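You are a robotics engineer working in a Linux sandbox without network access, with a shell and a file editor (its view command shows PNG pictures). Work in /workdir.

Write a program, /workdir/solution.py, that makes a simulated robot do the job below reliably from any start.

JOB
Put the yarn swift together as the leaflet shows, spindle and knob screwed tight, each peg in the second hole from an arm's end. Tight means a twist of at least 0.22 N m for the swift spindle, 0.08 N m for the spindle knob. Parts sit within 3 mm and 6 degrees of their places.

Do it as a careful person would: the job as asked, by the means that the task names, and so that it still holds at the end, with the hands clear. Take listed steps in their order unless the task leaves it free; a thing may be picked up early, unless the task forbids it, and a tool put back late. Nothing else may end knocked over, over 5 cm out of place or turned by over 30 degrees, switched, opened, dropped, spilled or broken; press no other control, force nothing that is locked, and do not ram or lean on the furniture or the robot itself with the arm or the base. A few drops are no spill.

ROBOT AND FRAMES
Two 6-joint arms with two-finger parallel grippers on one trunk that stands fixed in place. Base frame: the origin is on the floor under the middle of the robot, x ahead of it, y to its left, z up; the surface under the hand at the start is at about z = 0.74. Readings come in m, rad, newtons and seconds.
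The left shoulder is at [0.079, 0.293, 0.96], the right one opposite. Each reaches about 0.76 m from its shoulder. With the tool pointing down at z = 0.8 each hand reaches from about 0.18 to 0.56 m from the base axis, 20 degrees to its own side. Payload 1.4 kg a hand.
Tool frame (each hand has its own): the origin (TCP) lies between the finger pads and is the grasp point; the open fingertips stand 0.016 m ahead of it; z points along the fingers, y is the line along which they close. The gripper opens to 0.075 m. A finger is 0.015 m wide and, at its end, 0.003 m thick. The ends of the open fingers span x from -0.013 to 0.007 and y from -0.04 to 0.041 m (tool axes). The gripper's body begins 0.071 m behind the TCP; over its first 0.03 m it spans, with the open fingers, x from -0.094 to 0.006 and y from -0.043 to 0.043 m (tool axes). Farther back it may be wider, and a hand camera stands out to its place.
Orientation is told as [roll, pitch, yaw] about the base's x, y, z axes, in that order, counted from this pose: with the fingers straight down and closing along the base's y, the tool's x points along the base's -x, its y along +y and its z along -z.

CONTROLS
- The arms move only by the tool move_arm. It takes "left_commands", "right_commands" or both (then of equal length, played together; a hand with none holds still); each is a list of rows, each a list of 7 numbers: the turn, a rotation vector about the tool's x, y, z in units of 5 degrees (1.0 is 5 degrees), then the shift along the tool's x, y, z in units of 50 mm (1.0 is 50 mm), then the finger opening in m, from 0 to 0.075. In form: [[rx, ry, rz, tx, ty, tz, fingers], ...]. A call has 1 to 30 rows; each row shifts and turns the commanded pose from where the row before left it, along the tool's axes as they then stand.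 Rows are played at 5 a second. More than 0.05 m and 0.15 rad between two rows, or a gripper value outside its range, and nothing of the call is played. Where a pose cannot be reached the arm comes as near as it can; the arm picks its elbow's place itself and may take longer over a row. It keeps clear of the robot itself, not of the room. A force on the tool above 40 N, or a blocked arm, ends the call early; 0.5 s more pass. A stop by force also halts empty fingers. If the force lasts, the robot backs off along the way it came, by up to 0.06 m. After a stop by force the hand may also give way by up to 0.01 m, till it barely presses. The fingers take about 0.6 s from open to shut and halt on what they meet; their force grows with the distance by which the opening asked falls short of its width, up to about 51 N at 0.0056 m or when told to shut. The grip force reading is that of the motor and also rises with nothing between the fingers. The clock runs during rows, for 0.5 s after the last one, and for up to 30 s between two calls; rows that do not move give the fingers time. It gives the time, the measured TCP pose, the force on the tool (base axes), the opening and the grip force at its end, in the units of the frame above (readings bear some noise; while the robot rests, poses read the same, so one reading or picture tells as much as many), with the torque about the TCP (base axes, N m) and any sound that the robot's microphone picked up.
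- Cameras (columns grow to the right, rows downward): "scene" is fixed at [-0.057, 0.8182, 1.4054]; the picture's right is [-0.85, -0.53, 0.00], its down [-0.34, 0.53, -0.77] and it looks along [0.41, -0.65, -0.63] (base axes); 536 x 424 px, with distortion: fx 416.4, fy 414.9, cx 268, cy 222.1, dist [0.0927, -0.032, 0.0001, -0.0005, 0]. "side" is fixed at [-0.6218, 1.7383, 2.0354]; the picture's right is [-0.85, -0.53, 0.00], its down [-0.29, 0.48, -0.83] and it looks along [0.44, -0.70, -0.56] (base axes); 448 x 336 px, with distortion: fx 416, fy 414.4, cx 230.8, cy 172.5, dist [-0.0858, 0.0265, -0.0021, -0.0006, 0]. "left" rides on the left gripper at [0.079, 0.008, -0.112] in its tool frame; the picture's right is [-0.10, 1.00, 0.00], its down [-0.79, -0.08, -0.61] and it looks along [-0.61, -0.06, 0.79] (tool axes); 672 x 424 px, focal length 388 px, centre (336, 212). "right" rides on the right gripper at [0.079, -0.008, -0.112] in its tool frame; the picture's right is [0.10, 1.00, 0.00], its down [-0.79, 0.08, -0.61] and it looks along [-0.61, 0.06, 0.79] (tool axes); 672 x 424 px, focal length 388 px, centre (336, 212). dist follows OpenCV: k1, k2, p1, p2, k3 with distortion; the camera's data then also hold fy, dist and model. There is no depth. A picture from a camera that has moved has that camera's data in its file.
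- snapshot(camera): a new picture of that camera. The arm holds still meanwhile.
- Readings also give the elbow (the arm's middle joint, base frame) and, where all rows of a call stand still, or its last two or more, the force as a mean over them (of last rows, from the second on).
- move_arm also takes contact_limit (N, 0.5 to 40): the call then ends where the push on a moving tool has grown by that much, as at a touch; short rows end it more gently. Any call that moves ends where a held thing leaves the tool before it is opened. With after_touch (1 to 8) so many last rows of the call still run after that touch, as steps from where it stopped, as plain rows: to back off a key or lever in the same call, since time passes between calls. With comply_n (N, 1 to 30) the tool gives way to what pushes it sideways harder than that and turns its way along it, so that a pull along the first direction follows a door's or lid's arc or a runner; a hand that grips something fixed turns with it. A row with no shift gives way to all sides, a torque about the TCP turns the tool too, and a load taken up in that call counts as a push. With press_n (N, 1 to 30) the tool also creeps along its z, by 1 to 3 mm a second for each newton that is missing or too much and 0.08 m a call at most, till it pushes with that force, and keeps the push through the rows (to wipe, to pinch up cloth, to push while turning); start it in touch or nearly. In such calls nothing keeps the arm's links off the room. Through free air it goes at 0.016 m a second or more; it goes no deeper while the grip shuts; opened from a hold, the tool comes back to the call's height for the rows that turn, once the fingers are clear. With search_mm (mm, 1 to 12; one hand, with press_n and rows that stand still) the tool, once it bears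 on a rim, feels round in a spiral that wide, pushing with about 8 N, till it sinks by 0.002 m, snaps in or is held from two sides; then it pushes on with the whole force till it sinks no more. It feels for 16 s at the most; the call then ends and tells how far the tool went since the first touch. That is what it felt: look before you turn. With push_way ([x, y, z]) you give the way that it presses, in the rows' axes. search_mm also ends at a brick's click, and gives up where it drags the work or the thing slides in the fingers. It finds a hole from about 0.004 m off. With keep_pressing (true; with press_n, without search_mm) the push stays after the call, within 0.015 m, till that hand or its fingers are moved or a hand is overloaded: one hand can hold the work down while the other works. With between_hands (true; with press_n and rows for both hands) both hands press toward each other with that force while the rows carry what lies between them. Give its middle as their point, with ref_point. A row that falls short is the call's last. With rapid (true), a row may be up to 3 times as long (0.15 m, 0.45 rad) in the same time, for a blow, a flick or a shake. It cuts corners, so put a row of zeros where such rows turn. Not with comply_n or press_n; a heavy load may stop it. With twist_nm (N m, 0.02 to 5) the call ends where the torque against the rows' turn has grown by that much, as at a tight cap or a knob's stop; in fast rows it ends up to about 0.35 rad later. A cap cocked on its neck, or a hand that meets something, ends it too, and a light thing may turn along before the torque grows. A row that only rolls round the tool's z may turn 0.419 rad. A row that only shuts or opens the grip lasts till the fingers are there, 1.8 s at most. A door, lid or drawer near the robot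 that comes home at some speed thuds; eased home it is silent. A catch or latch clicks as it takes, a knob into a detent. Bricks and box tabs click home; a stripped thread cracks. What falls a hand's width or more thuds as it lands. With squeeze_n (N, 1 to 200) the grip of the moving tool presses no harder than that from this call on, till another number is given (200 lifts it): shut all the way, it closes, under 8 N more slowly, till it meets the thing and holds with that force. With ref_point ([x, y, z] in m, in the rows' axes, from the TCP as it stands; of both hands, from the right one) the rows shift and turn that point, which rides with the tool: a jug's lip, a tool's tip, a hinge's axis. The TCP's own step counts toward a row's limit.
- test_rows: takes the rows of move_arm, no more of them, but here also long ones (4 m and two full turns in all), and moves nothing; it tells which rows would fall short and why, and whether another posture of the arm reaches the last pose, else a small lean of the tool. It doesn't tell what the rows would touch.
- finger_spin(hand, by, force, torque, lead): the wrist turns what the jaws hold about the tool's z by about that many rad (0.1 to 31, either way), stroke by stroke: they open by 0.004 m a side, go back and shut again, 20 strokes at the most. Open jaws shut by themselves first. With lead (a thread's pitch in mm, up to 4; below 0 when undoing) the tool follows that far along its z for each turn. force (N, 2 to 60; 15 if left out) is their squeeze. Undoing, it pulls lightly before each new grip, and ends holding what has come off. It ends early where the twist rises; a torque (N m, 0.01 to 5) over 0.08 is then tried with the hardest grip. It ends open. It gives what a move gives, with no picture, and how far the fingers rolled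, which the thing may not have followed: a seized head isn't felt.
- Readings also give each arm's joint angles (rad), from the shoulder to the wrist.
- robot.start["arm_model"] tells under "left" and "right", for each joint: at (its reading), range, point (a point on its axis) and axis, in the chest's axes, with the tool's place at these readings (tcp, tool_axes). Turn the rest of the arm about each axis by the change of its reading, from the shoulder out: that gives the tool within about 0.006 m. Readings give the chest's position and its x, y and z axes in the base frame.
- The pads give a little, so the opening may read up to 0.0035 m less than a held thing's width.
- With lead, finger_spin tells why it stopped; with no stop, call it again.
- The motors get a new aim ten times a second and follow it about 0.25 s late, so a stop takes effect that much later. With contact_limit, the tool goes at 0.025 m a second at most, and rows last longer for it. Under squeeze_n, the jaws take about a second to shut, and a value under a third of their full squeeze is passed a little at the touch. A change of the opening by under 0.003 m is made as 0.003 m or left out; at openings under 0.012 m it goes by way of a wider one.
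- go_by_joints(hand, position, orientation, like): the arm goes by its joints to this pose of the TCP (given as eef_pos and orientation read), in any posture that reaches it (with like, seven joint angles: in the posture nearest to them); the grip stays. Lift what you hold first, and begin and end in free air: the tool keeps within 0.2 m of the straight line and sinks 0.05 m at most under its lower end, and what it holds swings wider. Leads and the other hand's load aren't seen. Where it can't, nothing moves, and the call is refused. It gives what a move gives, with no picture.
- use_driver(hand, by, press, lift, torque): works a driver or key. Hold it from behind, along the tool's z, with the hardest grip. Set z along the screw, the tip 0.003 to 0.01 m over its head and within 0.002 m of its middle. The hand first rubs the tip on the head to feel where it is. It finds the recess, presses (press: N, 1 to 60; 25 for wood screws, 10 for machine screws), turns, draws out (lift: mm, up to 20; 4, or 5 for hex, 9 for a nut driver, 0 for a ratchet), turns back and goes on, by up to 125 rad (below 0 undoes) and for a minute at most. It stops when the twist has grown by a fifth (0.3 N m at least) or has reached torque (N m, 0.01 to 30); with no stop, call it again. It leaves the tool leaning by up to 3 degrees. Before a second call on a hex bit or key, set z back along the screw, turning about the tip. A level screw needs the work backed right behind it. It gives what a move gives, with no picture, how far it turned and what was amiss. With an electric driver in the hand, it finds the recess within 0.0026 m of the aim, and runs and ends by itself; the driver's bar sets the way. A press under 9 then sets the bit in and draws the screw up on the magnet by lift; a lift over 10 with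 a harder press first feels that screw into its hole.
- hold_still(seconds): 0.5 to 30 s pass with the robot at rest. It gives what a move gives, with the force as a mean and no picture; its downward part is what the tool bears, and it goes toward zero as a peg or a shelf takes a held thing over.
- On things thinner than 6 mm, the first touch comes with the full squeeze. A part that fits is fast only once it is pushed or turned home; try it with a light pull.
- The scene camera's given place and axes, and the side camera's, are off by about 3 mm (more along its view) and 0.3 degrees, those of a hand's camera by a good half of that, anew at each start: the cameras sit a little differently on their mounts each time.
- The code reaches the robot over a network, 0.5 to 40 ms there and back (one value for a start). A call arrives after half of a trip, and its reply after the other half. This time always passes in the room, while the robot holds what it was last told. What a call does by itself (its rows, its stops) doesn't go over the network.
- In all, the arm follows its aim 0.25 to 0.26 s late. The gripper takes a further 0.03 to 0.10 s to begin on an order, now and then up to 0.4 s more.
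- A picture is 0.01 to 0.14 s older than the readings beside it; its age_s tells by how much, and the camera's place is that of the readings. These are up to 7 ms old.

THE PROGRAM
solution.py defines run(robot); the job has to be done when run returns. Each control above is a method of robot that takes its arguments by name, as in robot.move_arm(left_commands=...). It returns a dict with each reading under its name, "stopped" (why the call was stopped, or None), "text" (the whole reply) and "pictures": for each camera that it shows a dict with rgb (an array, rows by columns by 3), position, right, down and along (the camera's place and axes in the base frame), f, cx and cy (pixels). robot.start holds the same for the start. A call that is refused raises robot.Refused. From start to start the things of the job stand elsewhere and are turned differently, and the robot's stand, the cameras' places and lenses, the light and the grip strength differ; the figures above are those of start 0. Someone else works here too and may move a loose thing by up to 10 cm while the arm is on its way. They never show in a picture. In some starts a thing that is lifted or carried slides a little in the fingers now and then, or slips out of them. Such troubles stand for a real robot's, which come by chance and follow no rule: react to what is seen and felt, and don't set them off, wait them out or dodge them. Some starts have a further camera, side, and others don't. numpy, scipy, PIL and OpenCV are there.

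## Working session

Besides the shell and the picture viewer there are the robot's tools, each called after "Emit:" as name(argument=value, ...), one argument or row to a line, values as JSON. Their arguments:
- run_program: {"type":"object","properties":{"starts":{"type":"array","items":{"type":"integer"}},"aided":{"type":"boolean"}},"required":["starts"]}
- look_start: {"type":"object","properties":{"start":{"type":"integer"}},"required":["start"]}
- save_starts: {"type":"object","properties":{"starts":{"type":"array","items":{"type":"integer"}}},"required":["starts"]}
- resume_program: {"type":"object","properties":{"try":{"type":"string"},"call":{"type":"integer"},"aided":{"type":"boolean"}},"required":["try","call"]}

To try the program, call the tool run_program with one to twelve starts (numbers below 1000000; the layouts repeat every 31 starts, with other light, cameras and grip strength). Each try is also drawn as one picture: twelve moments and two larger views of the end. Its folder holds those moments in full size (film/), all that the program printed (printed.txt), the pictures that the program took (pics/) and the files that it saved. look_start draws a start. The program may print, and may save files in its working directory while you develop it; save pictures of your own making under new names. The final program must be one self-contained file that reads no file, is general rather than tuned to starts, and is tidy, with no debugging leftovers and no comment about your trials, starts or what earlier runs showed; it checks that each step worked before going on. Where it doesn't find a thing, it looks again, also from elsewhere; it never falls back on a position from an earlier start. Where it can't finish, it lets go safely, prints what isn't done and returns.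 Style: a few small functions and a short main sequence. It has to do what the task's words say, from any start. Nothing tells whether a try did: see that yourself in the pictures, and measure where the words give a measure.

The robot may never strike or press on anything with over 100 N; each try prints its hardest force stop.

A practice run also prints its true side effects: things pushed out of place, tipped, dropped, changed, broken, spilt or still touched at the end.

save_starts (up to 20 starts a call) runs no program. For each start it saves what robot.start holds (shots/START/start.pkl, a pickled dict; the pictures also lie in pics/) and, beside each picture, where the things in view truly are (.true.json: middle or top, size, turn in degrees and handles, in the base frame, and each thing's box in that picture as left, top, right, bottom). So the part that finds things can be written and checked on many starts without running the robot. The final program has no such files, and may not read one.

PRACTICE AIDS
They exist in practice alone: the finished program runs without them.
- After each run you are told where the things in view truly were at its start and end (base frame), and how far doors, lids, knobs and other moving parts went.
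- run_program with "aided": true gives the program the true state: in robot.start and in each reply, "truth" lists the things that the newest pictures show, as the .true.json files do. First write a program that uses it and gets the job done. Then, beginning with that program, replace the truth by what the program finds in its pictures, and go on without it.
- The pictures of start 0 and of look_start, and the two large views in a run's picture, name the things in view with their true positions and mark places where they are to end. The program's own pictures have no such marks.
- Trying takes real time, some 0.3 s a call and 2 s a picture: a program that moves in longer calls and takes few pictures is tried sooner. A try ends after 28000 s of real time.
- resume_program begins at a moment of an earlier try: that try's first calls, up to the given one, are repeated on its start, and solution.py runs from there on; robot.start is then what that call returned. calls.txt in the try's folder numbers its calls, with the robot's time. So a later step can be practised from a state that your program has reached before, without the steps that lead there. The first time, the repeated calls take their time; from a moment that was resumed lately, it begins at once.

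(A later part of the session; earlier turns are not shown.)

```bash
cd /workdir; cat src/f_hand.py src/g_bench.py
```

```text
# ---------------------------------------------------------------- hands

OPEN = 0.075
ARM_ERRORS = [0.03] * 5 + [0.07] + [0.03] * 4 + [0.006] * 3 + [0.012] * 2 + [0.005] * 3
WOBBLE = np.array([0.0006] * 3 + [0.0026] * 3)
MOST_LAG = np.array([0.01] * 3 + [0.04] * 3)


class Arm(Thing):
    """The tool's pose by its reading, with the joints' offsets and sag and the errors of the base and the tool."""

    def __init__(self, sign):
        super().__init__("arm", local=np.zeros(len(ARM_ERRORS)))
        self.sign, self.read, self.cache = sign, None, None

    def true(self, read, errors=None):
        e = self.local if errors is None else errors
        q = inverse(self.sign, read)
        if np.isnan(q).any():
            return read
        T, joints = forward(self.sign, q)
        out = np.array([np.cos(q[0]), -self.sign * np.sin(q[0]), 0])
        load = np.r_[(joints[:3] - T[:3, 3]) @ out, (joints[3] - T[:3, 3]) @ np.cross(Z, out)]
        T = forward(self.sign, q + e[:6] + np.r_[0, e[6:10] * load, 0])[0] @ pose(e[15:])
        return moved(T, e[10:13], np.r_[e[13:15], 0], shoulder(self.sign))

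    def note(self, read):
        self.read, self.cache = read, {}

    @property
    def T(self):
        if "T" not in self.cache:
            self.cache["T"] = self.true(self.read)
        return self.cache["T"]

    def nudge(self, step):
        self.local = self.local + step
        self.cache.pop("T", None)

    def own_slope(self):
        if "slope" not in self.cache:
            steps = self.local + 1e-5 * np.eye(len(self.local))
            self.cache["slope"] = np.column_stack([gap(self.T, self.true(self.read, e)) / 1e-5 for e in steps])
        return self.cache["slope"]


def line(A, B, stride, turn=0.14):
    """The poses of the rows that lead straight from A to B."""
    d = gap(A, B)
    count = int(np.ceil(max(norm(d[:3]) / stride, norm(d[3:]) / min(turn, 9 * stride), 1e-3)))
    return [between(A, B, (i + 1) / count) for i in range(count)]


class Trouble(Exception):
    """A step did not go as planned."""


class Hand(Thing):
    """A gripper with its camera. It is told true poses, and works out the readings that go with them."""

    def __init__(self, robot, side, belief):
        self.robot, self.belief, self.sign = robot, belief, 1 if side == "left" else -1
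        self.arm = belief.enter(Arm(self.sign), ARM_ERRORS)
        super().__init__(side, carrier=self.arm)
        belief.enter(self, WOBBLE)
        self.grip, self.held, self.aligned = OPEN, None, False
        self.note(robot.start)
        self.command, self.lag = self.arm.read, np.zeros(6)
        mount = inv(self.arm.read) @ stated_pose(robot.start["pictures"][side])
        self.camera = belief.enter(Thing("camera", local=mount, carrier=self), [0.002] * 3 + [0.003] * 3)

    def note(self, reply):
        R = Rotation.from_euler("xyz", reply[self.name + "_orientation"]).as_matrix() @ DOWN
        read = pose(reply[self.name + "_eef_pos"], R)
        if self.arm.read is not None:
            keep = np.exp(-norm(gap(self.arm.read, read) * [8, 8, 8, 2, 2, 2]) - 0.02)
            self.local = between(np.eye(4), self.local, keep)
            self.belief.loosen(self, WOBBLE * np.sqrt(1 - keep ** 2), keep)
            self.belief.loosen(self.arm, np.multiply(ARM_ERRORS, 0.02 * np.sqrt(1 - keep)))
        self.arm.note(read)
        self.reply, self.force = reply, np.array(reply[self.name + "_contact_force"])
        self.opening = reply[self.name + "_opening"]
        self.shape = gripper(round(self.opening * 500) * 2)

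    def picture(self):
        return View(self.robot.snapshot(camera=self.name)["pictures"][self.name], self.camera)

    def reading(self, T):
        """The reading at which the tool truly is at T."""
        read = T
        for _ in range(4):
            d = gap(self.arm.true(read) @ self.local, T)
            read = moved(read, d[:3], d[3:])
        return read

    def pushing(self, T, force, point):
        """The command under which the tool, held at T, pushes with that force at that point."""
        return sprung(self.sign, self.reading(T), np.r_[force, np.cross(point - T[:3, 3], force)])

    def joints(self, poses):
        """The joint readings, roughly, for true poses of the tool."""
        return inverse(self.sign, poses) - self.arm.local[:6]

    def play(self, path, grip=None, **options):
        """Set the fingers if a grip is given; then go through these readings, one a row, commanding ahead by the lag."""
        aims = [self.command]
        if grip is not None:
            self.grip, aims = grip, aims * 2
        for T in path:
            aims += line(aims[-1], moved(T, self.lag[:3], self.lag[3:]), 0.049, 0.44 if "rapid" in options else 0.14)
        for first in range(0, len(aims) - 1, 30):
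            part = aims[first:first + 31]
            steps = [inv(A) @ B for A, B in zip(part, part[1:])]
            rows = [[*map(float, np.r_[np.degrees(rotvec(d)) / 5, d[:3, 3] / 0.05]), self.grip] for d in steps]
            self.note(self.robot.move_arm(**{self.name + "_commands": rows}, **options))
            self.command = part[-1]
            stopped = self.reply["stopped"]
            if stopped or norm(gap(self.command, self.arm.read)[:3]) > 0.06:
                self.rest()
                raise Trouble(f"the {self.name} arm was stopped: {stopped or 'it fell short'}")
            if self.held and self.opening < 0.003:
                raise Trouble(f"the {self.held.name} has slipped out")

    def rest(self):
        """Take the load off the arm: its command becomes the pose that it has."""
        here = {"position": "_eef_pos", "orientation": "_orientation", "like": "_joint angles"}
        self.command, self.lag = self.arm.read, np.zeros(6)
        self.note(self.robot.go_by_joints(hand=self.name, **{key: self.reply[self.name + v] for key, v in here.items()}))

    def trim(self):
        """Make up, from now on, for what friction and load keep the tool behind its command in free air."""
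        self.lag = np.clip(gap(self.arm.read, self.command), -MOST_LAG, MOST_LAG)

    def go(self, *poses, stride=0.02):
        path = [self.arm.read]
        for T in poses:
            path += line(path[-1], self.reading(T), stride)
        self.play(path[1:])

    def settle(self, T, within, tries=3):
        """Go to T in free air, and correct till it is that near."""
        for _ in range(tries):
            d = gap(self.T, T)
            if max(norm(d[:2]), abs(d[2]) / 2, norm(d[3:]) / 12) < within:
                break
            self.trim()
            self.go(T)

    def fingers(self, opening):
        self.grip = float(np.clip(opening, 0, OPEN))
        self.play([self.arm.read])


# ---------------------------------------------------------------- the bench: what is on it, and keeping track of that

class Kind(NamedTuple):
    """A kind of thing, and the patch of colour by which it is found."""
    shape: Shape
    colour: int
    patch: tuple  # its length and width
    rests: tuple  # the poses in which the thing may be, with the patch's middle over the origin


def flat(height):
    return pose(Z * (TABLE + height))


def on_side(height, shift=0.0):
    return pose((shift, 0, TABLE + height), rot(Y * np.pi / 2))


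KINDS = {"leaflet": Kind(LEAFLET, WHITE, (0.02, 0.42), [pose((-0.01, 0, TABLE))]),
         "block": Kind(BLOCK, WOOD, (0.19, 0.11), [flat(0.015)]),
         "lower arm": Kind(LOWER_ARM, WOOD, (0.4, 0.032), [flat(0.008)]),
         "upper arm": Kind(UPPER_ARM, WOOD, (0.4, 0.032), [flat(0.008)]),
         "lower foot": Kind(LOWER_FOOT, WOOD, (0.28, 0.044), [flat(0.012)]),
         "upper foot": Kind(UPPER_FOOT, WOOD, (0.28, 0.044), [flat(0.012)]),
         "knob": Kind(KNOB, RED, (0.028, 0.028), [flat(0.0115), on_side(0.0155)]),
         "ring": Kind(RING, WHITE, (0.024, 0.024), [flat(0.005)]),
         "spindle": Kind(SPINDLE, BROWN, (0.03, 0.03), [flat(0.055), on_side(0.017, 0.009)]),
         "peg": Kind(PEG, BROWN, (0.09, 0.012), [on_side(0.0078)])}
PEG_HOLES = [pose((x, y, 0.05)) for x in (0.015, 0.07) for y in (-0.028, 0.028)]

# How things tend to move on their carriers: on the table, in the fingers, on their seats, and the arms on the ring.
SLIDE = np.array([0.001, 0.001, 0.0001, 0.001, 0.001, 0.01])
SLIP = np.array([0.001, 0.0001, 0.001, 0.004, 0.02, 0.002])
RATTLE = np.array([0.0002, 0.0002, 0.0005, 0.004, 0.004, 0.002])
SPIN = np.array([0.0001, 0.0001, 0.0002, 0.006, 0.006, 0.02])


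def play(thing):
    if thing.carrier is None:
        return SLIDE * [1, 1, 1, 1, 1, 4 if lies(thing) else 1]
    return SLIP if isinstance(thing.carrier, Hand) else SPIN if thing.name == "lower arm" else RATTLE


def is_bar(thing):
    return thing.shape.radius > 0.12


def lies(thing):
    return abs(thing.T[2, 2]) < 0.6


def patches(plan, size):
    """The likeliest few places and yaws of a patch of that size, in a plan that is 1 on its colour and -1 on the table."""
    yaws = np.arange(-18, 18) * np.pi / 36 if size[0] != size[1] else [0]
    span = np.arange(-(n := int(max(size) / 2 / STEP) + 9), n + 1) * STEP
    x, y = np.meshgrid(span, span, indexing="ij")
    scores = []
    for c, s in zip(np.cos(yaws), np.sin(yaws)):
        beyond = np.maximum(np.abs(c * x + s * y) - size[0] / 2, np.abs(c * y - s * x) - size[1] / 2)
        inside, around = (cv2.filter2D(plan, -1, part / part.sum(), borderType=cv2.BORDER_CONSTANT)
                          for part in (beyond < 0, np.abs(beyond - 0.018) < 0.007))
        scores.append((inside > 0.35) * (inside - around))
    best, which = np.max(scores, 0), np.argmax(scores, 0)
    for _ in range(3):
        cell = np.unravel_index(best.argmax(), best.shape)
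        if best[cell] > 0.6:
            yield pose((*PLAN[cell], 0), rot(Z * yaws[which[cell]]))
        best[np.linalg.norm(PLAN - PLAN[cell], axis=2) < 0.02 + max(size) / 4] = 0


def levelled(T, rest):
    """The pose nearest to T in which a thing rests like that."""
    axis = 2 if abs(rest[2, 2]) < 0.6 else 0
    return pose((*T[:2, 3], rest[2, 3]), rot(Z * heading(T[:3, axis])) @ rest[:3, :3])


class Bench:
    """The hands, the things on the table, and what the cameras have told about them."""

    def __init__(self, robot):
        self.robot, self.belief, self.view = robot, Belief(), None
        self.hands = [Hand(robot, side, self.belief) for side in ("left", "right")]
        self.parts = {name: self.belief.enter(Thing(name, kind.shape), SLIDE) for name, kind in KINDS.items() if name != "peg"}
        self.pegs = [self.belief.enter(Thing("peg", PEG, hole, self.parts["block"]), 3 * RATTLE) for hole in PEG_HOLES]
        self.stand, self.lost = Thing("stand", STAND), list(self.parts.values())
        self.table, self.site = np.zeros(PLAN.shape[:2], np.uint8), None
        for hand in self.hands:
            view = View(robot.start["pictures"][hand.name], hand.camera)
            self.sight(view, Thing("fingers", finger_outline(hand.sign), carrier=hand), [])

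    @property
    def things(self):
        """All things whose place is known."""
        return [thing for thing in [*self.parts.values(), *self.pegs] if thing.chain[-1] not in self.lost]

    def around(self, thing):
        return [other for other in self.things + self.hands + [self.stand] if other is not thing]

    def forget(self, thing):
        self.belief.hand_over(thing, None)
        self.lost += [thing] * (thing not in self.lost)

    def shake(self, thing, size):
        """The thing, or whatever it stands on, may have moved."""
        for link in thing.chain:
            if link.name in KINDS:
                self.belief.loosen(link, play(link) * size)

    def sight(self, view, thing, others):
        """Fit the thing to the picture. True if it is seen, False if it is not where it should be, None if hidden."""
        found = view.fit(thing, others, 2 * self.belief.doubt(thing, view.camera) + LEEWAY)
        if found is None:
            return None
        if found.quality < 0.8:
            known = self.belief.P.copy()
            self.shake(thing, 3)
            again = view.fit(thing, others, 2 * self.belief.doubt(thing, view.camera) + LEEWAY)
            found, self.belief.P = again if again and again.quality > found.quality + 0.1 else found, known
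        for size in (0.5, 1, 2, 4, 0) if found.quality > 0.55 + min(12 * norm(found.T[:3, 3] - thing.p), 0.25) else ():
            if self.belief.surprise(thing, view.camera, found.T, found.information) < 12:
                self.belief.observe(thing, view.camera, found.T, found.information)
                return True
            self.belief.loosen(view.camera.carrier, WOBBLE * min(size, 1))
            self.shake(thing, size)
        return False

    def align(self, view):
        """While an arm's error is still large, lay the edges of all things together on its picture."""
        middle = Thing("middle", local=pose(apply(view.camera.T, 0.35 * Z)))
        for _ in range(2):
            doubt, edges = self.belief.doubt(middle, view.camera), []
            for thing in self.things:
                edges.append(view.edges(thing, self.around(thing)))
                edges[-1][0][:, :3] = apply(thing.T, edges[-1][0][:, :3]) - middle.p
            if np.trace(doubt[:3, :3]) > 0.012 ** 2 and sum(len(rows) for rows, _, _ in edges) > 80:
                step = view.search(middle, [np.concatenate(part) for part in zip(*edges)], doubt)
                self.belief.observe(middle, view.camera, moved(middle.T, step[:3], step[3:]), 4 * np.linalg.inv(doubt))

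    def follow(self, view, arm):
        """The mounted arms spin freely: try this one at every turn."""
        lower = self.parts["lower arm"]
        start, best = lower.local, (0.75, None)
        for turn in np.arange(-7, 8) * (0.11 if self.parts["upper arm"].carrier is lower else 0.21):
            lower.local = moved(start, turn=Z * turn)
            found = view.fit(arm, self.around(arm), 2 * self.belief.doubt(arm, view.camera) + LEEWAY + np.diag([0] * 5 + [0.003]))
            if found and found.count > 60 and found.quality > best[0]:
                best = (found.quality, moved(lower.local, turn=Z * gap(arm.T, found.T)[5]))
        lower.local = start if best[1] is None else best[1]
        self.belief.loosen(lower, SPIN)

    def look(self, hand):
        """Take a picture with this hand, and fit all known things to it."""
        self.view = view = hand.picture()
        lower, seen = self.parts["lower arm"], {}
        if hand.held:
            self.belief.loosen(hand.held, SLIP * 0.3)
        if lower.carrier is self.parts["spindle"]:
            self.belief.loosen(lower, SPIN * 0.5)
        if not hand.aligned:
            self.align(view)
        shown = {thing: len(view.edges(thing, [hand])[0]) for thing in self.things if thing.name != "leaflet"}
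        for again in (False, True):
            for thing in sorted(shown, key=shown.get, reverse=True):
                if shown[thing] and seen.get(thing, False) is False:
                    if again and shown[thing] > 100 and is_bar(thing) and self.parts["spindle"] in thing.chain:
                        self.follow(view, thing)
                    seen[thing] = self.sight(view, thing, self.around(thing))
        hand.aligned |= sum(map(bool, seen.values())) > 1
        return seen

    def candidates(self, view, colours, thing):
        """Poses at which the picture has the thing's colour and no known thing accounts for it; each with its rest."""
        kind = KINDS[thing.name]
        image = colours[..., kind.colour] - colours[..., BLUE]
        for other in self.things:
            for _, corners in other.shape.hulls if KINDS[other.name].colour == kind.colour else ():
                cv2.fillConvexPoly(image, cv2.convexHull(view.project(apply(other.T, corners)).clip(-999, 1999).astype(np.int32)), 0)
        for rest in kind.rests:
            ways = {"peg": 2, "block": 2}.get(thing.name, 12 if abs(rest[2, 2]) < 0.6 else 1)
            for place, way in itertools.product(patches(view.from_above(image, rest[2, 3]), kind.patch), range(ways)):
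                yield place @ pose(R=rot(Z * 2 * np.pi * way / ways)) @ rest, rest

    def find(self, view, thing):
        """Search the whole picture for a lost thing. The pegs tell which way round their block is."""
        colours, last, best = view.colours(), thing.local, (0.7, None)
        self.table |= view.from_above(colours[..., BLUE], TABLE) > 0.9
        riders = [other for other in [*self.parts.values(), *self.pegs] if thing in other.chain[1:]]
        for thing.local, rest in self.candidates(view, colours, thing):
            spread = np.array([0.007, 0.007, 0.001] + ([0.15] * 3 if lies(thing) else [0.005, 0.005, 0.04]))
            level = np.diag([0, 0, 1, 1, 1, 0])
            doubt = level @ self.belief.doubt(Thing("place", local=thing.T), view.camera) @ level + np.diag(spread ** 2)
            found = view.fit(thing, self.around(thing) + riders, doubt)
            if found and found.count > 20 and found.quality > 0.7 and eigh(found.information[:2, :2])[0][0] > 0.005 ** -2:
                pegs = [apply(found.T @ inv(thing.T) @ peg.T, Z * z) for peg in riders if peg.name == "peg" for z in (-0.02, 0, 0.02)]
                score = found.quality + (sample(colours[..., BROWN], view.project(np.array(pegs))).mean() if pegs else 0)
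                best = max(best, (score, found, rest, spread), key=lambda entry: entry[0])
        thing.local = last
        if best[1]:
            _, found, rest, spread = best
            self.belief.put(thing, levelled(found.T, rest), spread * [10, 10, 0.3, 1, 1, 5])
            self.belief.observe(thing, view.camera, found.T, found.information)
            self.lost.remove(thing)

    def on_table(self, poses, points):
        """For each pose, whether all these points are over what was seen of the table's top."""
        top = cv2.morphologyEx(np.pad(self.table, 30), cv2.MORPH_CLOSE, np.ones((45, 45), np.uint8))[30:-30, 30:-30]
        cells = np.round((spread_out(poses, points)[..., :2] - PLAN[0, 0]) / STEP).astype(int).clip(0, np.array(top.shape) - 1)
        return top[cells[..., 0], cells[..., 1]].all(1)
```

```bash
cd /workdir; cat src/h_plan.py src/k_main.py
```

```text
# ---------------------------------------------------------------- room to move, and ways to hold things

CELL, CORNER = 0.002, np.array([-0.1, -0.8])
MARGINS = (0.002, 0.005, 0.01, 0.02)
CROWDING = np.array([np.inf, 2.0, 0.6, 0.15, 0.0])
JOINT_MARGINS = np.array([0.1, 0.1, 0.25, 0.06, 0.1, 0.12])


class Relief:
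    """The height of the things on the table, cell by cell, grown by each of the margins."""

    def __init__(self, things):
        top = np.zeros((550, 850), np.float32)
        pieces = [apply(thing.T, corners) for thing in things for _, corners in thing.shape.hulls]
        for corners in sorted(pieces, key=lambda corners: corners[:, 2].max()):
            cv2.fillConvexPoly(top, cv2.convexHull(self.cells(corners)[:, ::-1].copy()), corners[:, 2].max())
        discs = [cv2.getStructuringElement(cv2.MORPH_ELLIPSE, (2 * round(m / CELL) + 1,) * 2) for m in MARGINS]
        self.tops = np.dstack([np.maximum(cv2.dilate(top, disc) + m, TABLE - 0.001) for m, disc in zip(MARGINS, discs)])

    @staticmethod
    def cells(points):
        return np.clip(np.round((points[..., :2] - CORNER) / CELL), 0, [549, 849]).astype(np.int32)

    def crowding(self, poses, points):
        """For each pose, the cost of how near these points come to anything."""
        points = spread_out(poses, points)
        cells = self.cells(points)
        return CROWDING[(points[..., 2:] > self.tops[cells[..., 0], cells[..., 1]]).all(1).sum(1)]


def strain(hand, poses):
    """For each pose of the tool, the cost of how near the joints are to their ends."""
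    q = hand.joints(poses)
    spare = np.nan_to_num(np.minimum(q - LIMITS[:, 0], LIMITS[:, 1] - q), nan=-1.0) / JOINT_MARGINS
    return np.where(spare.min(-1) > 1, (1.5 / np.maximum(spare, 1) ** 2).sum(-1), np.inf)


def hand_skin(opening):
    return gripper(round(opening * 500) * 2).skin


def cost(hand, poses, relief, opening):
    """For each pose of the tool, how awkward it is; infinite if it is out of reach or in something's way."""
    total = strain(hand, poses)
    reached = np.isfinite(total)
    total[reached] += relief.crowding(poses[reached], hand_skin(opening))
    return total


class Grip(NamedTuple):
    """How a kind of part is held."""
    width: float
    depth: float  # how far ahead of the TCP the fingers pinch it
    floor: float  # the fingertips stay above this z of the part
    pitch: float  # the lean of the hand that shows its fit best
    offsets: tuple = (0.0,)  # places along a bar
    necks: tuple = ()  # places along its axis, with their widths, for when it lies on its side


class Way(NamedTuple):
    """One way to hold a part: the hand faces by the yaw, leans forward by the pitch and sideways by the lean."""
    yaw: float
    pitch: float
    offset: float
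    width: float
    lean: float = 0.0

    @property
    def opening(self):
        return self.width + (0.013 if self.lean else 0.02)


FOOT_GRIP = Grip(0.044, 0.004, -0.007, 0.25, (0, 0.037, 0.05, -0.05, 0.075, -0.075))
ARM_GRIP = Grip(0.032, 0.008, -0.005, 0.25, (0, 0.031, 0.045, -0.045, 0.07, -0.07, 0.1, -0.1))
GRIPS = {"lower foot": FOOT_GRIP, "upper foot": FOOT_GRIP, "lower arm": ARM_GRIP, "upper arm": ARM_GRIP,
         "spindle": Grip(0.034, 0.003, -0.021, 0.15, necks=((-0.012, 0.034), (0.027, 0.008), (-0.039, 0.008))),
         "ring": Grip(0.03, 0.011, -0.0035, 0.15), "knob": Grip(0.03, 0.006, -0.0075, 0.0, necks=((0, 0.03),)),
         "peg": Grip(0.0156, 0.002, 0.026, 0.15, necks=((0.003, 0.012),))}
PITCHES = (-0.3, 0, 0.15, 0.3, 0.45, 0.6, 0.75, 0.9)
TURNS = np.arange(24) * np.pi / 12


def tool_at(yaw, pitch):
    return rot(Z * yaw) @ rot(-Y * pitch) @ DOWN


def ways_to_hold(thing):
    """Every way to hold the thing as it lies or stands."""
    grip, product = GRIPS[thing.name], itertools.product
    if is_bar(thing):
        return [Way(*way) for way in product((0, np.pi), PITCHES, grip.offsets, [grip.width], (0, -0.18, 0.18))]
    if lies(thing):
        ways = [Way(yaw, pitch, *neck) for yaw, pitch, neck in product((0, np.pi), np.arange(-0.9, 0.91, 0.1), grip.necks)]
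        ways = [way for way in ways if not thing.shape.contains(apply(inv(thing.T) @ grasp(thing, way), hand_skin(way.width + 0.006)))]
        return [way._replace(lean=lean) for way in ways for lean in (0, -0.2, 0.2, -0.4, 0.4)]
    return [Way(yaw, pitch, 0, grip.width) for yaw, pitch in product(TURNS, PITCHES)]


def grasp(thing, way):
    """The pose of the tool for one of those ways."""
    grip, T, yaw = GRIPS[thing.name], thing.T, way.yaw
    depth = 0.009 if lies(thing) and way.width < 0.02 else grip.depth
    below = (0.016 - depth) * np.cos(way.pitch) + 0.007 * abs(np.sin(way.pitch)) + (0.015 if is_bar(thing) else way.opening / 2) * abs(way.lean)
    yaw += heading(T[:3, 0]) if is_bar(thing) else heading(T[:3, 2]) if lies(thing) else 0
    along = np.cos(yaw) * X + np.sin(yaw) * Y
    if lies(thing):
        pinch = apply(T, Z * way.offset)
        pinch[2] = max(pinch[2], TABLE + 0.002 + below)
    else:
        pinch = apply(T, Z * (grip.floor + below)) + way.offset * unit(along - T[:3, 2] * (along @ T[:3, 2]))
    R = rot(along * way.lean) @ tool_at(yaw, way.pitch)
    return pose(pinch - R[:, 2] * depth, R)


def before(T):
    """Where the tool waits and looks before a grasp at T."""
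    return raised(T @ pose(-0.025 * Z), 0.025)


def variants(thing, T):
    """The poses in which the thing looks the same as at T."""
    return np.array([T @ pose(R=rot(Z * turn)) for turn in ((0, np.pi) if is_bar(thing) else TURNS)])


def clockwise_runs(costs):
    """For each of the turns, how many that are not ruled out follow each other clockwise from it."""
    return np.array([np.argmin(np.r_[np.roll(np.isfinite(costs[::-1]), i + 1), False]) for i in range(len(costs))])


def delivery(hand, thing, hold, goal, rise, relief):
    """For each variant of the goal, the cost of setting the thing there from above. The hold is the tool in its frame."""
    poses = variants(thing, goal) @ hold
    above = poses + rise * np.outer([0, 0, 1, 0], [0, 0, 0, 1])
    pitch, grip = np.arctan2(-poses[:, 2, 0], -poses[:, 2, 2]), GRIPS[thing.name]
    total = strain(hand, above) / 2 + 1.5 * np.abs(pitch - grip.pitch) + 4 * np.maximum(pitch - 0.7, 0) + 8 * np.abs(poses[:, 2, 1])
    reached = np.isfinite(total)
    total[reached] += cost(hand, poses[reached], relief, grip.width + 0.012)
    if thing.name == "knob" and goal[2, 3] > TABLE + 0.05:
        total += 0.5 * np.maximum(14 - clockwise_runs(total), 0)
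    return total


def dislike(thing, way):
    if is_bar(thing):
        return 15 * abs(way.offset) + (way.offset < 0) + 15 * abs(way.lean)
    return 4 * abs(way.lean) + 2 * (way.width < 0.01)


def pickups(hands, thing, relief):
    """The ways in which the hands can get hold of the thing: cost, hand and way."""
    found = []
    for opening, group in itertools.groupby(sorted(ways_to_hold(thing), key=lambda way: way.opening), lambda way: way.opening):
        ways = list(group)
        poses = np.array([grasp(thing, way) for way in ways])
        waits = np.array([before(T) for T in poses])
        for hand in hands:
            total = [dislike(thing, way) for way in ways] + cost(hand, poses, relief, opening) + cost(hand, waits, relief, opening) / 3
            total += 0.15 * np.nan_to_num(np.abs(hand.joints(waits) - hand.joints(hand.T))).max(1)
            found += [(value, hand, way) for value, way in zip(total, ways) if np.isfinite(value)]
    return sorted(found, key=lambda option: option[0])


def overhang(thing):
    """The shift that draws the thing out from under the robot's stand."""
    points = apply(thing.T, thing.shape.skin)
    return X * np.max(0.18 - points[np.abs(points[:, 1]) < 0.44, 0], initial=0)


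def plan_move(options, thing, goal, rise, relief):
    """Of these pickups, the cheapest one that also takes the thing to the goal: cost, hand and way."""
    best, known = (np.inf, None, None), {}
    if np.isinf(relief.crowding(moved(thing.T, 0.04 * Z + overhang(thing))[None], thing.shape.skin)):
        return best
    for value, hand, way in options:
        if value >= best[0]:
            break
        key = (hand, way[1:4]) if not is_bar(thing) and not lies(thing) else (hand, way[:4])
        if key not in known:
            known[key] = delivery(hand, thing, inv(thing.T) @ grasp(thing, way._replace(lean=0)), goal, rise, relief).min()
        if value + known[key] < best[0]:
            best = (value + known[key], hand, way)
    return best


def within_reach(hand, read):
    """This reading, drawn towards the arm's base or away from it till the arm can get there."""
    out = unit((read[:3, 3] - shoulder(hand.sign)) * [1, 1, 0])
    for shift in sorted(np.arange(-0.25, 0.1, 0.01), key=abs):
        if slack(inverse(hand.sign, moved(read, out * shift))) > 0.04:
            return moved(read, out * shift)
    return None


def route(hand, goal, relief):
    """Readings that lead to the goal: up, across by the joints as low as is safe, and down."""
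    points = hand.shape.skin
    if hand.held:
        points = np.vstack([points, apply(hand.held.local, hand.held.shape.skin)])
    ends, error = (hand.arm.read, hand.reading(goal)), (inv(hand.arm.read) @ hand.T, inv(hand.reading(goal)) @ goal)
    lowest = [apply(T, points)[:, 2].min() for T in (hand.T, goal)]
    best = (np.inf, None)
    for height, bow in itertools.product((0.765, 0.79, 0.82, 0.85, 0.88, 0.91, 0.94), (0, -0.3, 0.3)):
        tops = [within_reach(hand, raised(T, max(height - low, 0))) for T, low in zip(ends, lowest)]
        if any(T is None for T in tops):
            continue
        qa, qb = inverse(hand.sign, np.array(tops))
        shares = np.linspace(0, 1, int(np.abs((qb - qa) * [1.2, 1.2, 1, 1, 1, 1]).max() / 0.115) + 2 + 3 * (bow != 0))
        q = qa + np.outer(shares, qb - qa) + np.outer(np.sin(np.pi * shares), bow * np.array([0, 1, -1.2, 0.2, 0, 0]))
        across = [forward(hand.sign, joints)[0] for joints in q]
        path = line(ends[0], tops[0], 0.03)[:-1] + across + line(tops[1], ends[1], 0.025)
        dense = np.array([between(A, B, k) @ between(*error, share) for A, B, share in zip(across, across[1:], shares)
                          for k in (0.33, 0.67, 1)])
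        near = [np.linalg.norm(dense[:, :3, 3] - T[:3, 3], axis=1) < 0.03 for T in (hand.T, goal)]
        crowding = relief.crowding(dense, points)
        total = 8 * np.where(near[0] | near[1], np.where(crowding > 2, np.inf, 0), crowding).max() + 0.05 * len(path)
        if slack(q).min() > 0.02 and total < best[0]:
            best = (total, path)
    if best[1] is None:
        raise Trouble(f"the {hand.name} hand finds no clear way")
    return best[1]


# ---------------------------------------------------------------- the job

def recover(bench):
    """After a trouble: lift the hands off whatever they touch, and forget where a dropped part was."""
    for hand in bench.hands:
        if hand.held and hand.opening < 0.003:
            bench.forget(hand.held)
            hand.held = None
        if hand.p[2] < TABLE + 0.18:
            if not hand.held:
                hand.fingers(hand.opening + 0.014)
            lift(hand, 0.04)


def persist(bench, step, *details):
    """Do a step, and after a trouble do it again."""
    for attempt in range(7):
        try:
            if attempt:
                recover(bench)
            return step(bench, *details)
        except (Trouble, bench.robot.Refused) as trouble:
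            print(f"{trouble}; trying again")
            P('TROUBLE', step.__name__, trouble); checkpoint(bench, 'trouble_%d' % bench.robot.n)  #D
    raise Trouble("it failed too often")


def steps(bench):
    """The leaflet's steps: what each one is for, how it is done, and with what."""
    _, _, lower_arm, upper_arm, lower_foot, upper_foot, knob, ring, spindle = bench.parts.values()
    crosswise = rot(Z * np.pi / 2)
    in_foot = Joint(lower_foot, pose(Z * 0.037), 0.02, -0.045, male=True, rest=0.008)
    on_top = Joint(spindle, pose(Z * 0.0442), 0.0123, -0.0115, rest=0.0085)
    holes = [Joint(arm, pose([x, 0, 0.043]), 0.014, -0.049, male=True) for arm in (lower_arm, upper_arm) for x in (-0.14, 0.14)]
    return [("laying the lower foot", lay_foot),
            ("crossing the feet", mount, upper_foot, Joint(lower_foot, pose(R=crosswise), 0.021), cross_lap),
            ("setting the spindle in", mount, spindle, in_foot),
            ("tightening the spindle", screw, spindle, in_foot, 0.42),
            ("putting the ring on", mount, ring, Joint(spindle, pose(Z * 0.0117), 0.0383, -0.005)),
            ("putting the lower arm on", mount, lower_arm, Joint(spindle, pose(Z * 0.0247, crosswise), 0.0283, -0.008)),
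            ("putting the upper arm on", mount, upper_arm, Joint(lower_arm, pose(R=crosswise), 0.0203)),
            ("putting the knob on", mount, knob, on_top),
            ("tightening the knob", screw, knob, on_top, 0.2),
            *[(f"setting peg {number}", set_peg, holes) for number in range(1, 5)],
            ("squaring the arms up", square_up)]


def stow(bench):
    for hand in bench.hands:
        empty(bench, hand)
    for hand in bench.hands:
        park(bench, hand)


def run(robot):
    robot = Rob(robot)  #D
    bench, to_do = Bench(robot), [("finding the parts",)]
    try:
        persist(bench, survey)
        versus(bench); checkpoint(bench, 'survey')  #D
        to_do = steps(bench)
        while to_do:
            persist(bench, *to_do[0][1:])
            checkpoint(bench, 'step%d' % (15 - len(to_do)))  #D
            del to_do[0]
        print("The yarn swift is together.")
    except Trouble:
        print("Not done: " + ", ".join(step[0] for step in to_do))
    try:
        persist(bench, stow)
    except Trouble:
        print("The hands could not be put away.")
```

```bash
cd /workdir; cat src/i_steps.py
```

```text
# ---------------------------------------------------------------- looking round

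LOOKOUTS = [np.array([x, y, TABLE]) for x in (0.27, 0.42, 0.57) for y in (-0.3, -0.05, 0.2, 0.45)]


def obstacles(bench, *but):
    return Relief([thing for thing in bench.things + [bench.stand] if thing not in but])


def park(bench, hand):
    aside = pose([0.17, 0.56 * hand.sign, 0.95], tool_at(1.15 * hand.sign, 0.1))
    if norm(hand.p - aside[:3, 3]) > 0.08:
        hand.lag = np.zeros(6)
        hand.play(route(hand, aside, obstacles(bench, hand.held)))


def travel(bench, hand, T):
    """Bring the tool to T, after getting the other hand out of the way."""
    park(bench, bench.hands[hand is bench.hands[0]])
    hand.lag = np.zeros(6)
    hand.play(route(hand, T, obstacles(bench, hand.held)))


def look_at(bench, point):
    """Look at the point from above, with an empty hand, and search that picture for whatever is lost."""
    relief, best = obstacles(bench), (np.inf, None, None)
    for hand in bench.hands:
        sight = apply(hand.camera.local, 0.33 * unit([0, -0.22, 1]))
        poses = np.array([pose(point - R @ sight, R) for R in itertools.starmap(tool_at, itertools.product(TURNS, (-0.15, 0, 0.2)))])
        total = cost(hand, poses, relief, OPEN) + 0.3 * np.nan_to_num(np.abs(hand.joints(poses) - hand.joints(hand.T))).max(1)
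        if not hand.held and total.min() < best[0]:
            best = (total.min(), hand, poses[total.argmin()])
    _, hand, T = best
    if hand is None:
        return {}
    hand.grip = OPEN
    travel(bench, hand, T)
    seen = bench.look(hand)
    for thing in list(bench.lost):
        bench.find(bench.view, thing)
    return seen


def locate(bench, thing):
    """If the thing is lost, look for it: first where it was last, then all over the table."""
    last = np.r_[thing.p[:2], TABLE]
    points = sorted(LOOKOUTS, key=lambda point: norm(point - last))
    for point in [last] * bool(thing.p[2]) + points + [point + [0.06, 0.11, 0] for point in points]:
        if thing in bench.things:
            return
        look_at(bench, point)
    raise Trouble(f"the {thing.name} is nowhere to be seen")


def tell_apart(bench, kind):
    """The two feet differ only in the side that their notch is on, and so do the two arms."""
    lower, upper = bench.parts["lower " + kind], bench.parts["upper " + kind]
    margin = 0
    for thing, other, sign in ((lower, upper, 1), (upper, lower, -1)):
        if abs(margin) < 12:
            look_at(bench, thing.p)
            doubt = 2 * bench.belief.doubt(thing, bench.view.camera) + LEEWAY
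            fits = [bench.view.fit(Thing(kind, twin.shape, thing.T), bench.around(thing), doubt) for twin in (thing, other)]
            margin += sign * sum(k * found.count * (found.met - 0.5) for k, found in zip((1, -1), fits) if all(fits))
            P('>> twins', kind, round(margin), [f and (round(f.met, 2), f.count) for f in fits])  #D
    if margin < 0:
        lower.name, upper.name, lower.shape, upper.shape = upper.name, lower.name, upper.shape, lower.shape
        bench.parts.update({lower.name: lower, upper.name: upper})


def survey(bench):
    """Find everything: large things in the scene picture, the rest with the hands' cameras."""
    picture = bench.robot.start["pictures"]["scene"]
    scene = View(picture, bench.belief.enter(Thing("camera", local=stated_pose(picture)), [0.004] * 3 + [0.005] * 3))
    for thing in list(bench.lost):
        if thing.shape.radius > 0.1:
            bench.find(scene, thing)
    for hand in bench.hands:
        bench.look(hand)
        for thing in list(bench.lost):
            bench.find(bench.view, thing)
    for name in ("block", "spindle"):
        bench.forget(bench.parts[name])
        locate(bench, bench.parts[name])
    for thing in bench.parts.values():
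        locate(bench, thing)
    tell_apart(bench, "foot")
    tell_apart(bench, "arm")


def must_see(bench, hand, thing):
    """Look, and make sure that the thing is where it should be."""
    seen = bench.look(hand)
    if seen.get(thing) is False and thing is not hand.held:
        loose = thing.carrier is None or thing.carrier.name == "block" and seen.get(thing.carrier)
        if loose or not any(seen.get(other) for other in seen if other.chain[-1] is thing.chain[-1]):
            bench.forget(thing if loose else thing.chain[-1])
            raise Trouble(f"the {thing.name} is not where it was")


# ---------------------------------------------------------------- taking parts and setting them down

def reach_for(bench, hand, thing, way):
    """Put the open fingers round the thing."""
    hand.grip = way.opening
    travel(bench, hand, before(grasp(thing, way)))
    must_see(bench, hand, thing)
    hand.trim()
    hand.go(raised(grasp(thing, way), 0.02), raised(grasp(thing, way), 0.005))
    must_see(bench, hand, thing)
    hand.settle(grasp(thing, way), 0.001, tries=2)


def close_on(bench, hand, thing, width):
    """Shut the fingers, which centres the thing between them and turns it flat against them."""
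    hand.fingers(0)
    if abs(hand.opening - width) > 0.004:
        bench.shake(thing, 3)
        raise Trouble(f"the fingers have not closed on the {thing.name}")
    local = inv(hand.T) @ thing.T
    if is_bar(thing):
        local = moved(local, turn=swing(local[:3, 1], Y * np.sign(local[1, 1])))
    else:
        local = moved(local, turn=swing(local[:3, 2], unit(local[:3, 2] * [1, 0, 1])))
    ahead = np.r_[unit(np.cross(hand.T[:3, 1], Z)) @ hand.T[:3, :3], 0, 0, 0]
    spread = np.vstack([np.diag([0.0007, 0.0007, 0.0007, 0.008, 0.02, 0.008]), 0.0015 * ahead])
    bench.belief.put(thing, moved(local, -Y * local[1, 3]), spread, hand)
    hand.held = thing


def lift(hand, height):
    """Straight up at first, then on to that height as near to straight as the arm can."""
    top = within_reach(hand, hand.reading(moved(hand.T, Z * height + (overhang(hand.held) if hand.held else 0))))
    start = raised(hand.arm.read, min(height, 0.02))
    hand.play(line(hand.arm.read, start, 0.012) + ([] if top is None else line(start, top, 0.015)))


def take(bench, hand, thing, way):
    reach_for(bench, hand, thing, way)
    close_on(bench, hand, thing, way.width)
    lift(hand, 0.035)
    bench.look(hand)


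def let_go(bench, hand, carrier=None):
    thing, hand.held = hand.held, None
    hand.fingers(hand.opening + 0.014)
    bench.belief.hand_over(thing, carrier)
    bench.belief.loosen(thing, [0.001] * 3 + [0.01] * 3)


def withdraw(bench, hand):
    lift(hand, 0.045)
    return bench.look(hand)


def best_variant(bench, hand, goal, rise):
    thing = hand.held
    costs = delivery(hand, thing, inv(thing.local), goal, rise, obstacles(bench, thing))
    if np.isinf(costs.min()):
        raise Trouble(f"the {thing.name} can't be brought to its place as it is held")
    return variants(thing, goal)[costs.argmin()]


def set_down(bench, hand, goal):
    """Put the held thing on the table."""
    thing = hand.held
    goal = best_variant(bench, hand, goal, 0.02)
    travel(bench, hand, raised(goal, 0.02) @ inv(thing.local))
    bench.look(hand)
    hand.trim()
    hand.go(raised(goal, -0.002) @ inv(thing.local), stride=0.007)
    let_go(bench, hand)
    bench.belief.put(thing, levelled(thing.T, rest_for(thing)), play(thing) * [3, 3, 2, 30 if lies(thing) else 1, 30 if lies(thing) else 1, 3])
    if withdraw(bench, hand).get(thing) is False:
        bench.forget(thing)


# ---------------------------------------------------------------- where to build, and where parts wait

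# Half sizes of the rectangles about the site, along the lower foot and across it, that a waiting part has to keep out of.
FEET = [(0.16, 0.045), (0.055, 0.16)]
KEEP_OUT = {"lower foot": [], "upper foot": FEET[:1], "spindle": FEET, "ring": FEET, "lower arm": FEET, "peg": [(0.25, 0.25)],
            "upper arm": FEET + [(0.05, 0.225)], "knob": [(0.24, 0.055), (0.055, 0.24), (0.1, 0.1)]}
CROSS = np.array([(a, b, -0.01) for k in np.linspace(-0.145, 0.145, 15) for w in (-0.03, 0.03) for a, b in ((k, w), (w, k))])
SWEEP = np.array([(r * np.cos(a), r * np.sin(a), 0.052) for r in (0.17, 0.204) for a in np.arange(0, 2 * np.pi, 0.08)])


def in_the_way(thing, poses):
    """For each of these poses in the site's frame, whether the thing would hinder the work from there."""
    points = np.abs(spread_out(poses, thing.shape.skin)[..., :2])
    return sum(((points < half).all(2).any(1) for half in KEEP_OUT[thing.name]), np.zeros(len(poses), bool))


def choose_site(bench):
    """A place for the lower foot: near both arms, with room for the swift to spin, and with few parts to clear away."""
    foot, loose = bench.parts["lower foot"], [thing for thing in bench.parts.values() if thing.name in KEEP_OUT]
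    sites = np.array([levelled(foot.T, rest_for(foot))] + [
        pose((x, y, 0), rot(Z * yaw)) @ rest_for(foot)
        for x, y, yaw in itertools.product(np.arange(0.33, 0.48, 0.0125), np.arange(0.04, 0.36, 0.02), TURNS[:12])])
    relief, places = obstacles(bench, *loose), sites[:, :2, 3]
    total = relief.crowding(sites, SWEEP) + relief.crowding(sites, CROSS) + 50 * ~bench.on_table(sites, CROSS)
    total += 100 * np.maximum(np.linalg.norm(places - shoulder(1)[:2], axis=1) - 0.4, 0)
    total += 25 * np.maximum(np.linalg.norm(places - shoulder(-1)[:2], axis=1) - 0.58, 0)
    total += sum((3 if is_bar(thing) else 2) * in_the_way(thing, np.linalg.inv(sites) @ thing.T) for thing in loose)
    total[0] -= 1.5
    P('>> site', total.min().round(1), total.argmin(), places[total.argmin()], round(np.degrees(heading(sites[total.argmin(), :3, 0]))))  #D
    return sites[total.argmin()]


def rest_for(thing):
    return KINDS[thing.name].rests[thing.name == "spindle"]


def rests(bench, thing, relief, count):
    """Some free places on the table where the thing can wait."""
    places = RANDOM.uniform([0.24, -0.35, -np.pi], [0.6, 0.6, np.pi], (4000, 3))
    poses = np.array([pose((x, y, 0), rot(Z * yaw)) @ rest_for(thing) for x, y, yaw in places])
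    poses = poses[bench.on_table(poses, 1.1 * thing.shape.skin[::3]) & ~in_the_way(thing, inv(bench.site) @ poses)]
    crowding = relief.crowding(poses, thing.shape.skin)
    return poses[np.argsort(crowding, kind="stable")[:min(count, (crowding < 0.5).sum())]]


def plan_relay(bench, thing, goal, rise):
    """The cheapest move to a free place from which the thing can go to the goal, if one is given: cost, hand, way, place."""
    relief, best = obstacles(bench, thing), (np.inf, None, None, None)
    options = pickups(bench.hands, thing, relief)
    for rest in rests(bench, thing, relief, 60) if options else ():
        total, hand, way = plan_move(options, thing, rest, 0.02, relief)
        if total < best[0]:
            there = Thing(thing.name, thing.shape, rest)
            onward = pickups(bench.hands, there, relief)
            total += plan_move(onward, there, rest if goal is None else goal, rise, relief)[0]
            best = min(best, (total, hand, way, rest), key=lambda plan: plan[0])
    P('PLAN relay', thing.name, '%.1f' % best[0], best[1] and (best[1].name, np.round(best[2], 3), best[3][:2, 3]))  #D
    return best


def put_aside(bench, thing, goal=None, rise=0.02, limit=np.inf):
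    """Move the thing to a better place, if that can be done for less than the limit."""
    total, hand, way, rest = plan_relay(bench, thing, goal, rise)
    if total < limit:
        take(bench, hand, thing, way)
        set_down(bench, hand, rest)
    return total < limit


def empty(bench, hand):
    """Set down whatever the hand holds, at the easiest free place."""
    if hand.held:
        relief = obstacles(bench, hand.held)
        places = rests(bench, hand.held, relief, 100)
        costs = [delivery(hand, hand.held, inv(hand.held.local), place, 0.02, relief).min() for place in places]
        if not np.isfinite(costs).any():
            raise Trouble(f"there is no place to set the {hand.held.name} down")
        set_down(bench, hand, places[np.argmin(costs)])


def fetch(bench, thing, goal, rise):
    """Take the thing up so that it can go to the goal; if no one grasp does that well, move it to a better place first."""
    for hand in bench.hands:
        if hand.held is thing and np.isfinite(delivery(hand, thing, inv(thing.local), goal, rise, obstacles(bench, thing)).min()):
            return hand
        empty(bench, hand)
    for relays in range(3):
        locate(bench, thing)
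        relief = obstacles(bench, thing)
        total, hand, way = plan_move(pickups(bench.hands, thing, relief), thing, goal, rise, relief)
        P('PLAN', thing.name, '%.1f' % total, hand and hand.name, way and np.round(way, 3))  #D
        stays = thing.name in ("peg", "spindle") and not lies(thing)
        if total < 6 + 3 * relays or stays and hand or not put_aside(bench, thing, goal, rise, total - 1.5):
            break
    else:
        hand = None
    if hand is None:
        raise Trouble(f"the {thing.name} can't be brought to its place")
    take(bench, hand, thing, way)
    return hand


def lay_foot(bench):
    """Clear a site, and lay the lower foot there."""
    foot = bench.parts["lower foot"]
    for thing in bench.parts.values():
        locate(bench, thing)
    bench.site = choose_site(bench)
    for thing in sorted(bench.parts.values(), key=lambda thing: thing.shape.radius):
        if thing.name in KEEP_OUT and in_the_way(thing, inv(bench.site)[None] @ thing.T)[0] and not put_aside(bench, thing):
            raise Trouble(f"the {thing.name} can't be cleared away")
    if norm(gap(foot.T, bench.site)) > 0.01:
        set_down(bench, fetch(bench, foot, bench.site, 0.02), bench.site)
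    locate(bench, foot)
    if norm(foot.p - bench.site[:3, 3]) > 0.015:
        raise Trouble("the lower foot is not at its site")
```

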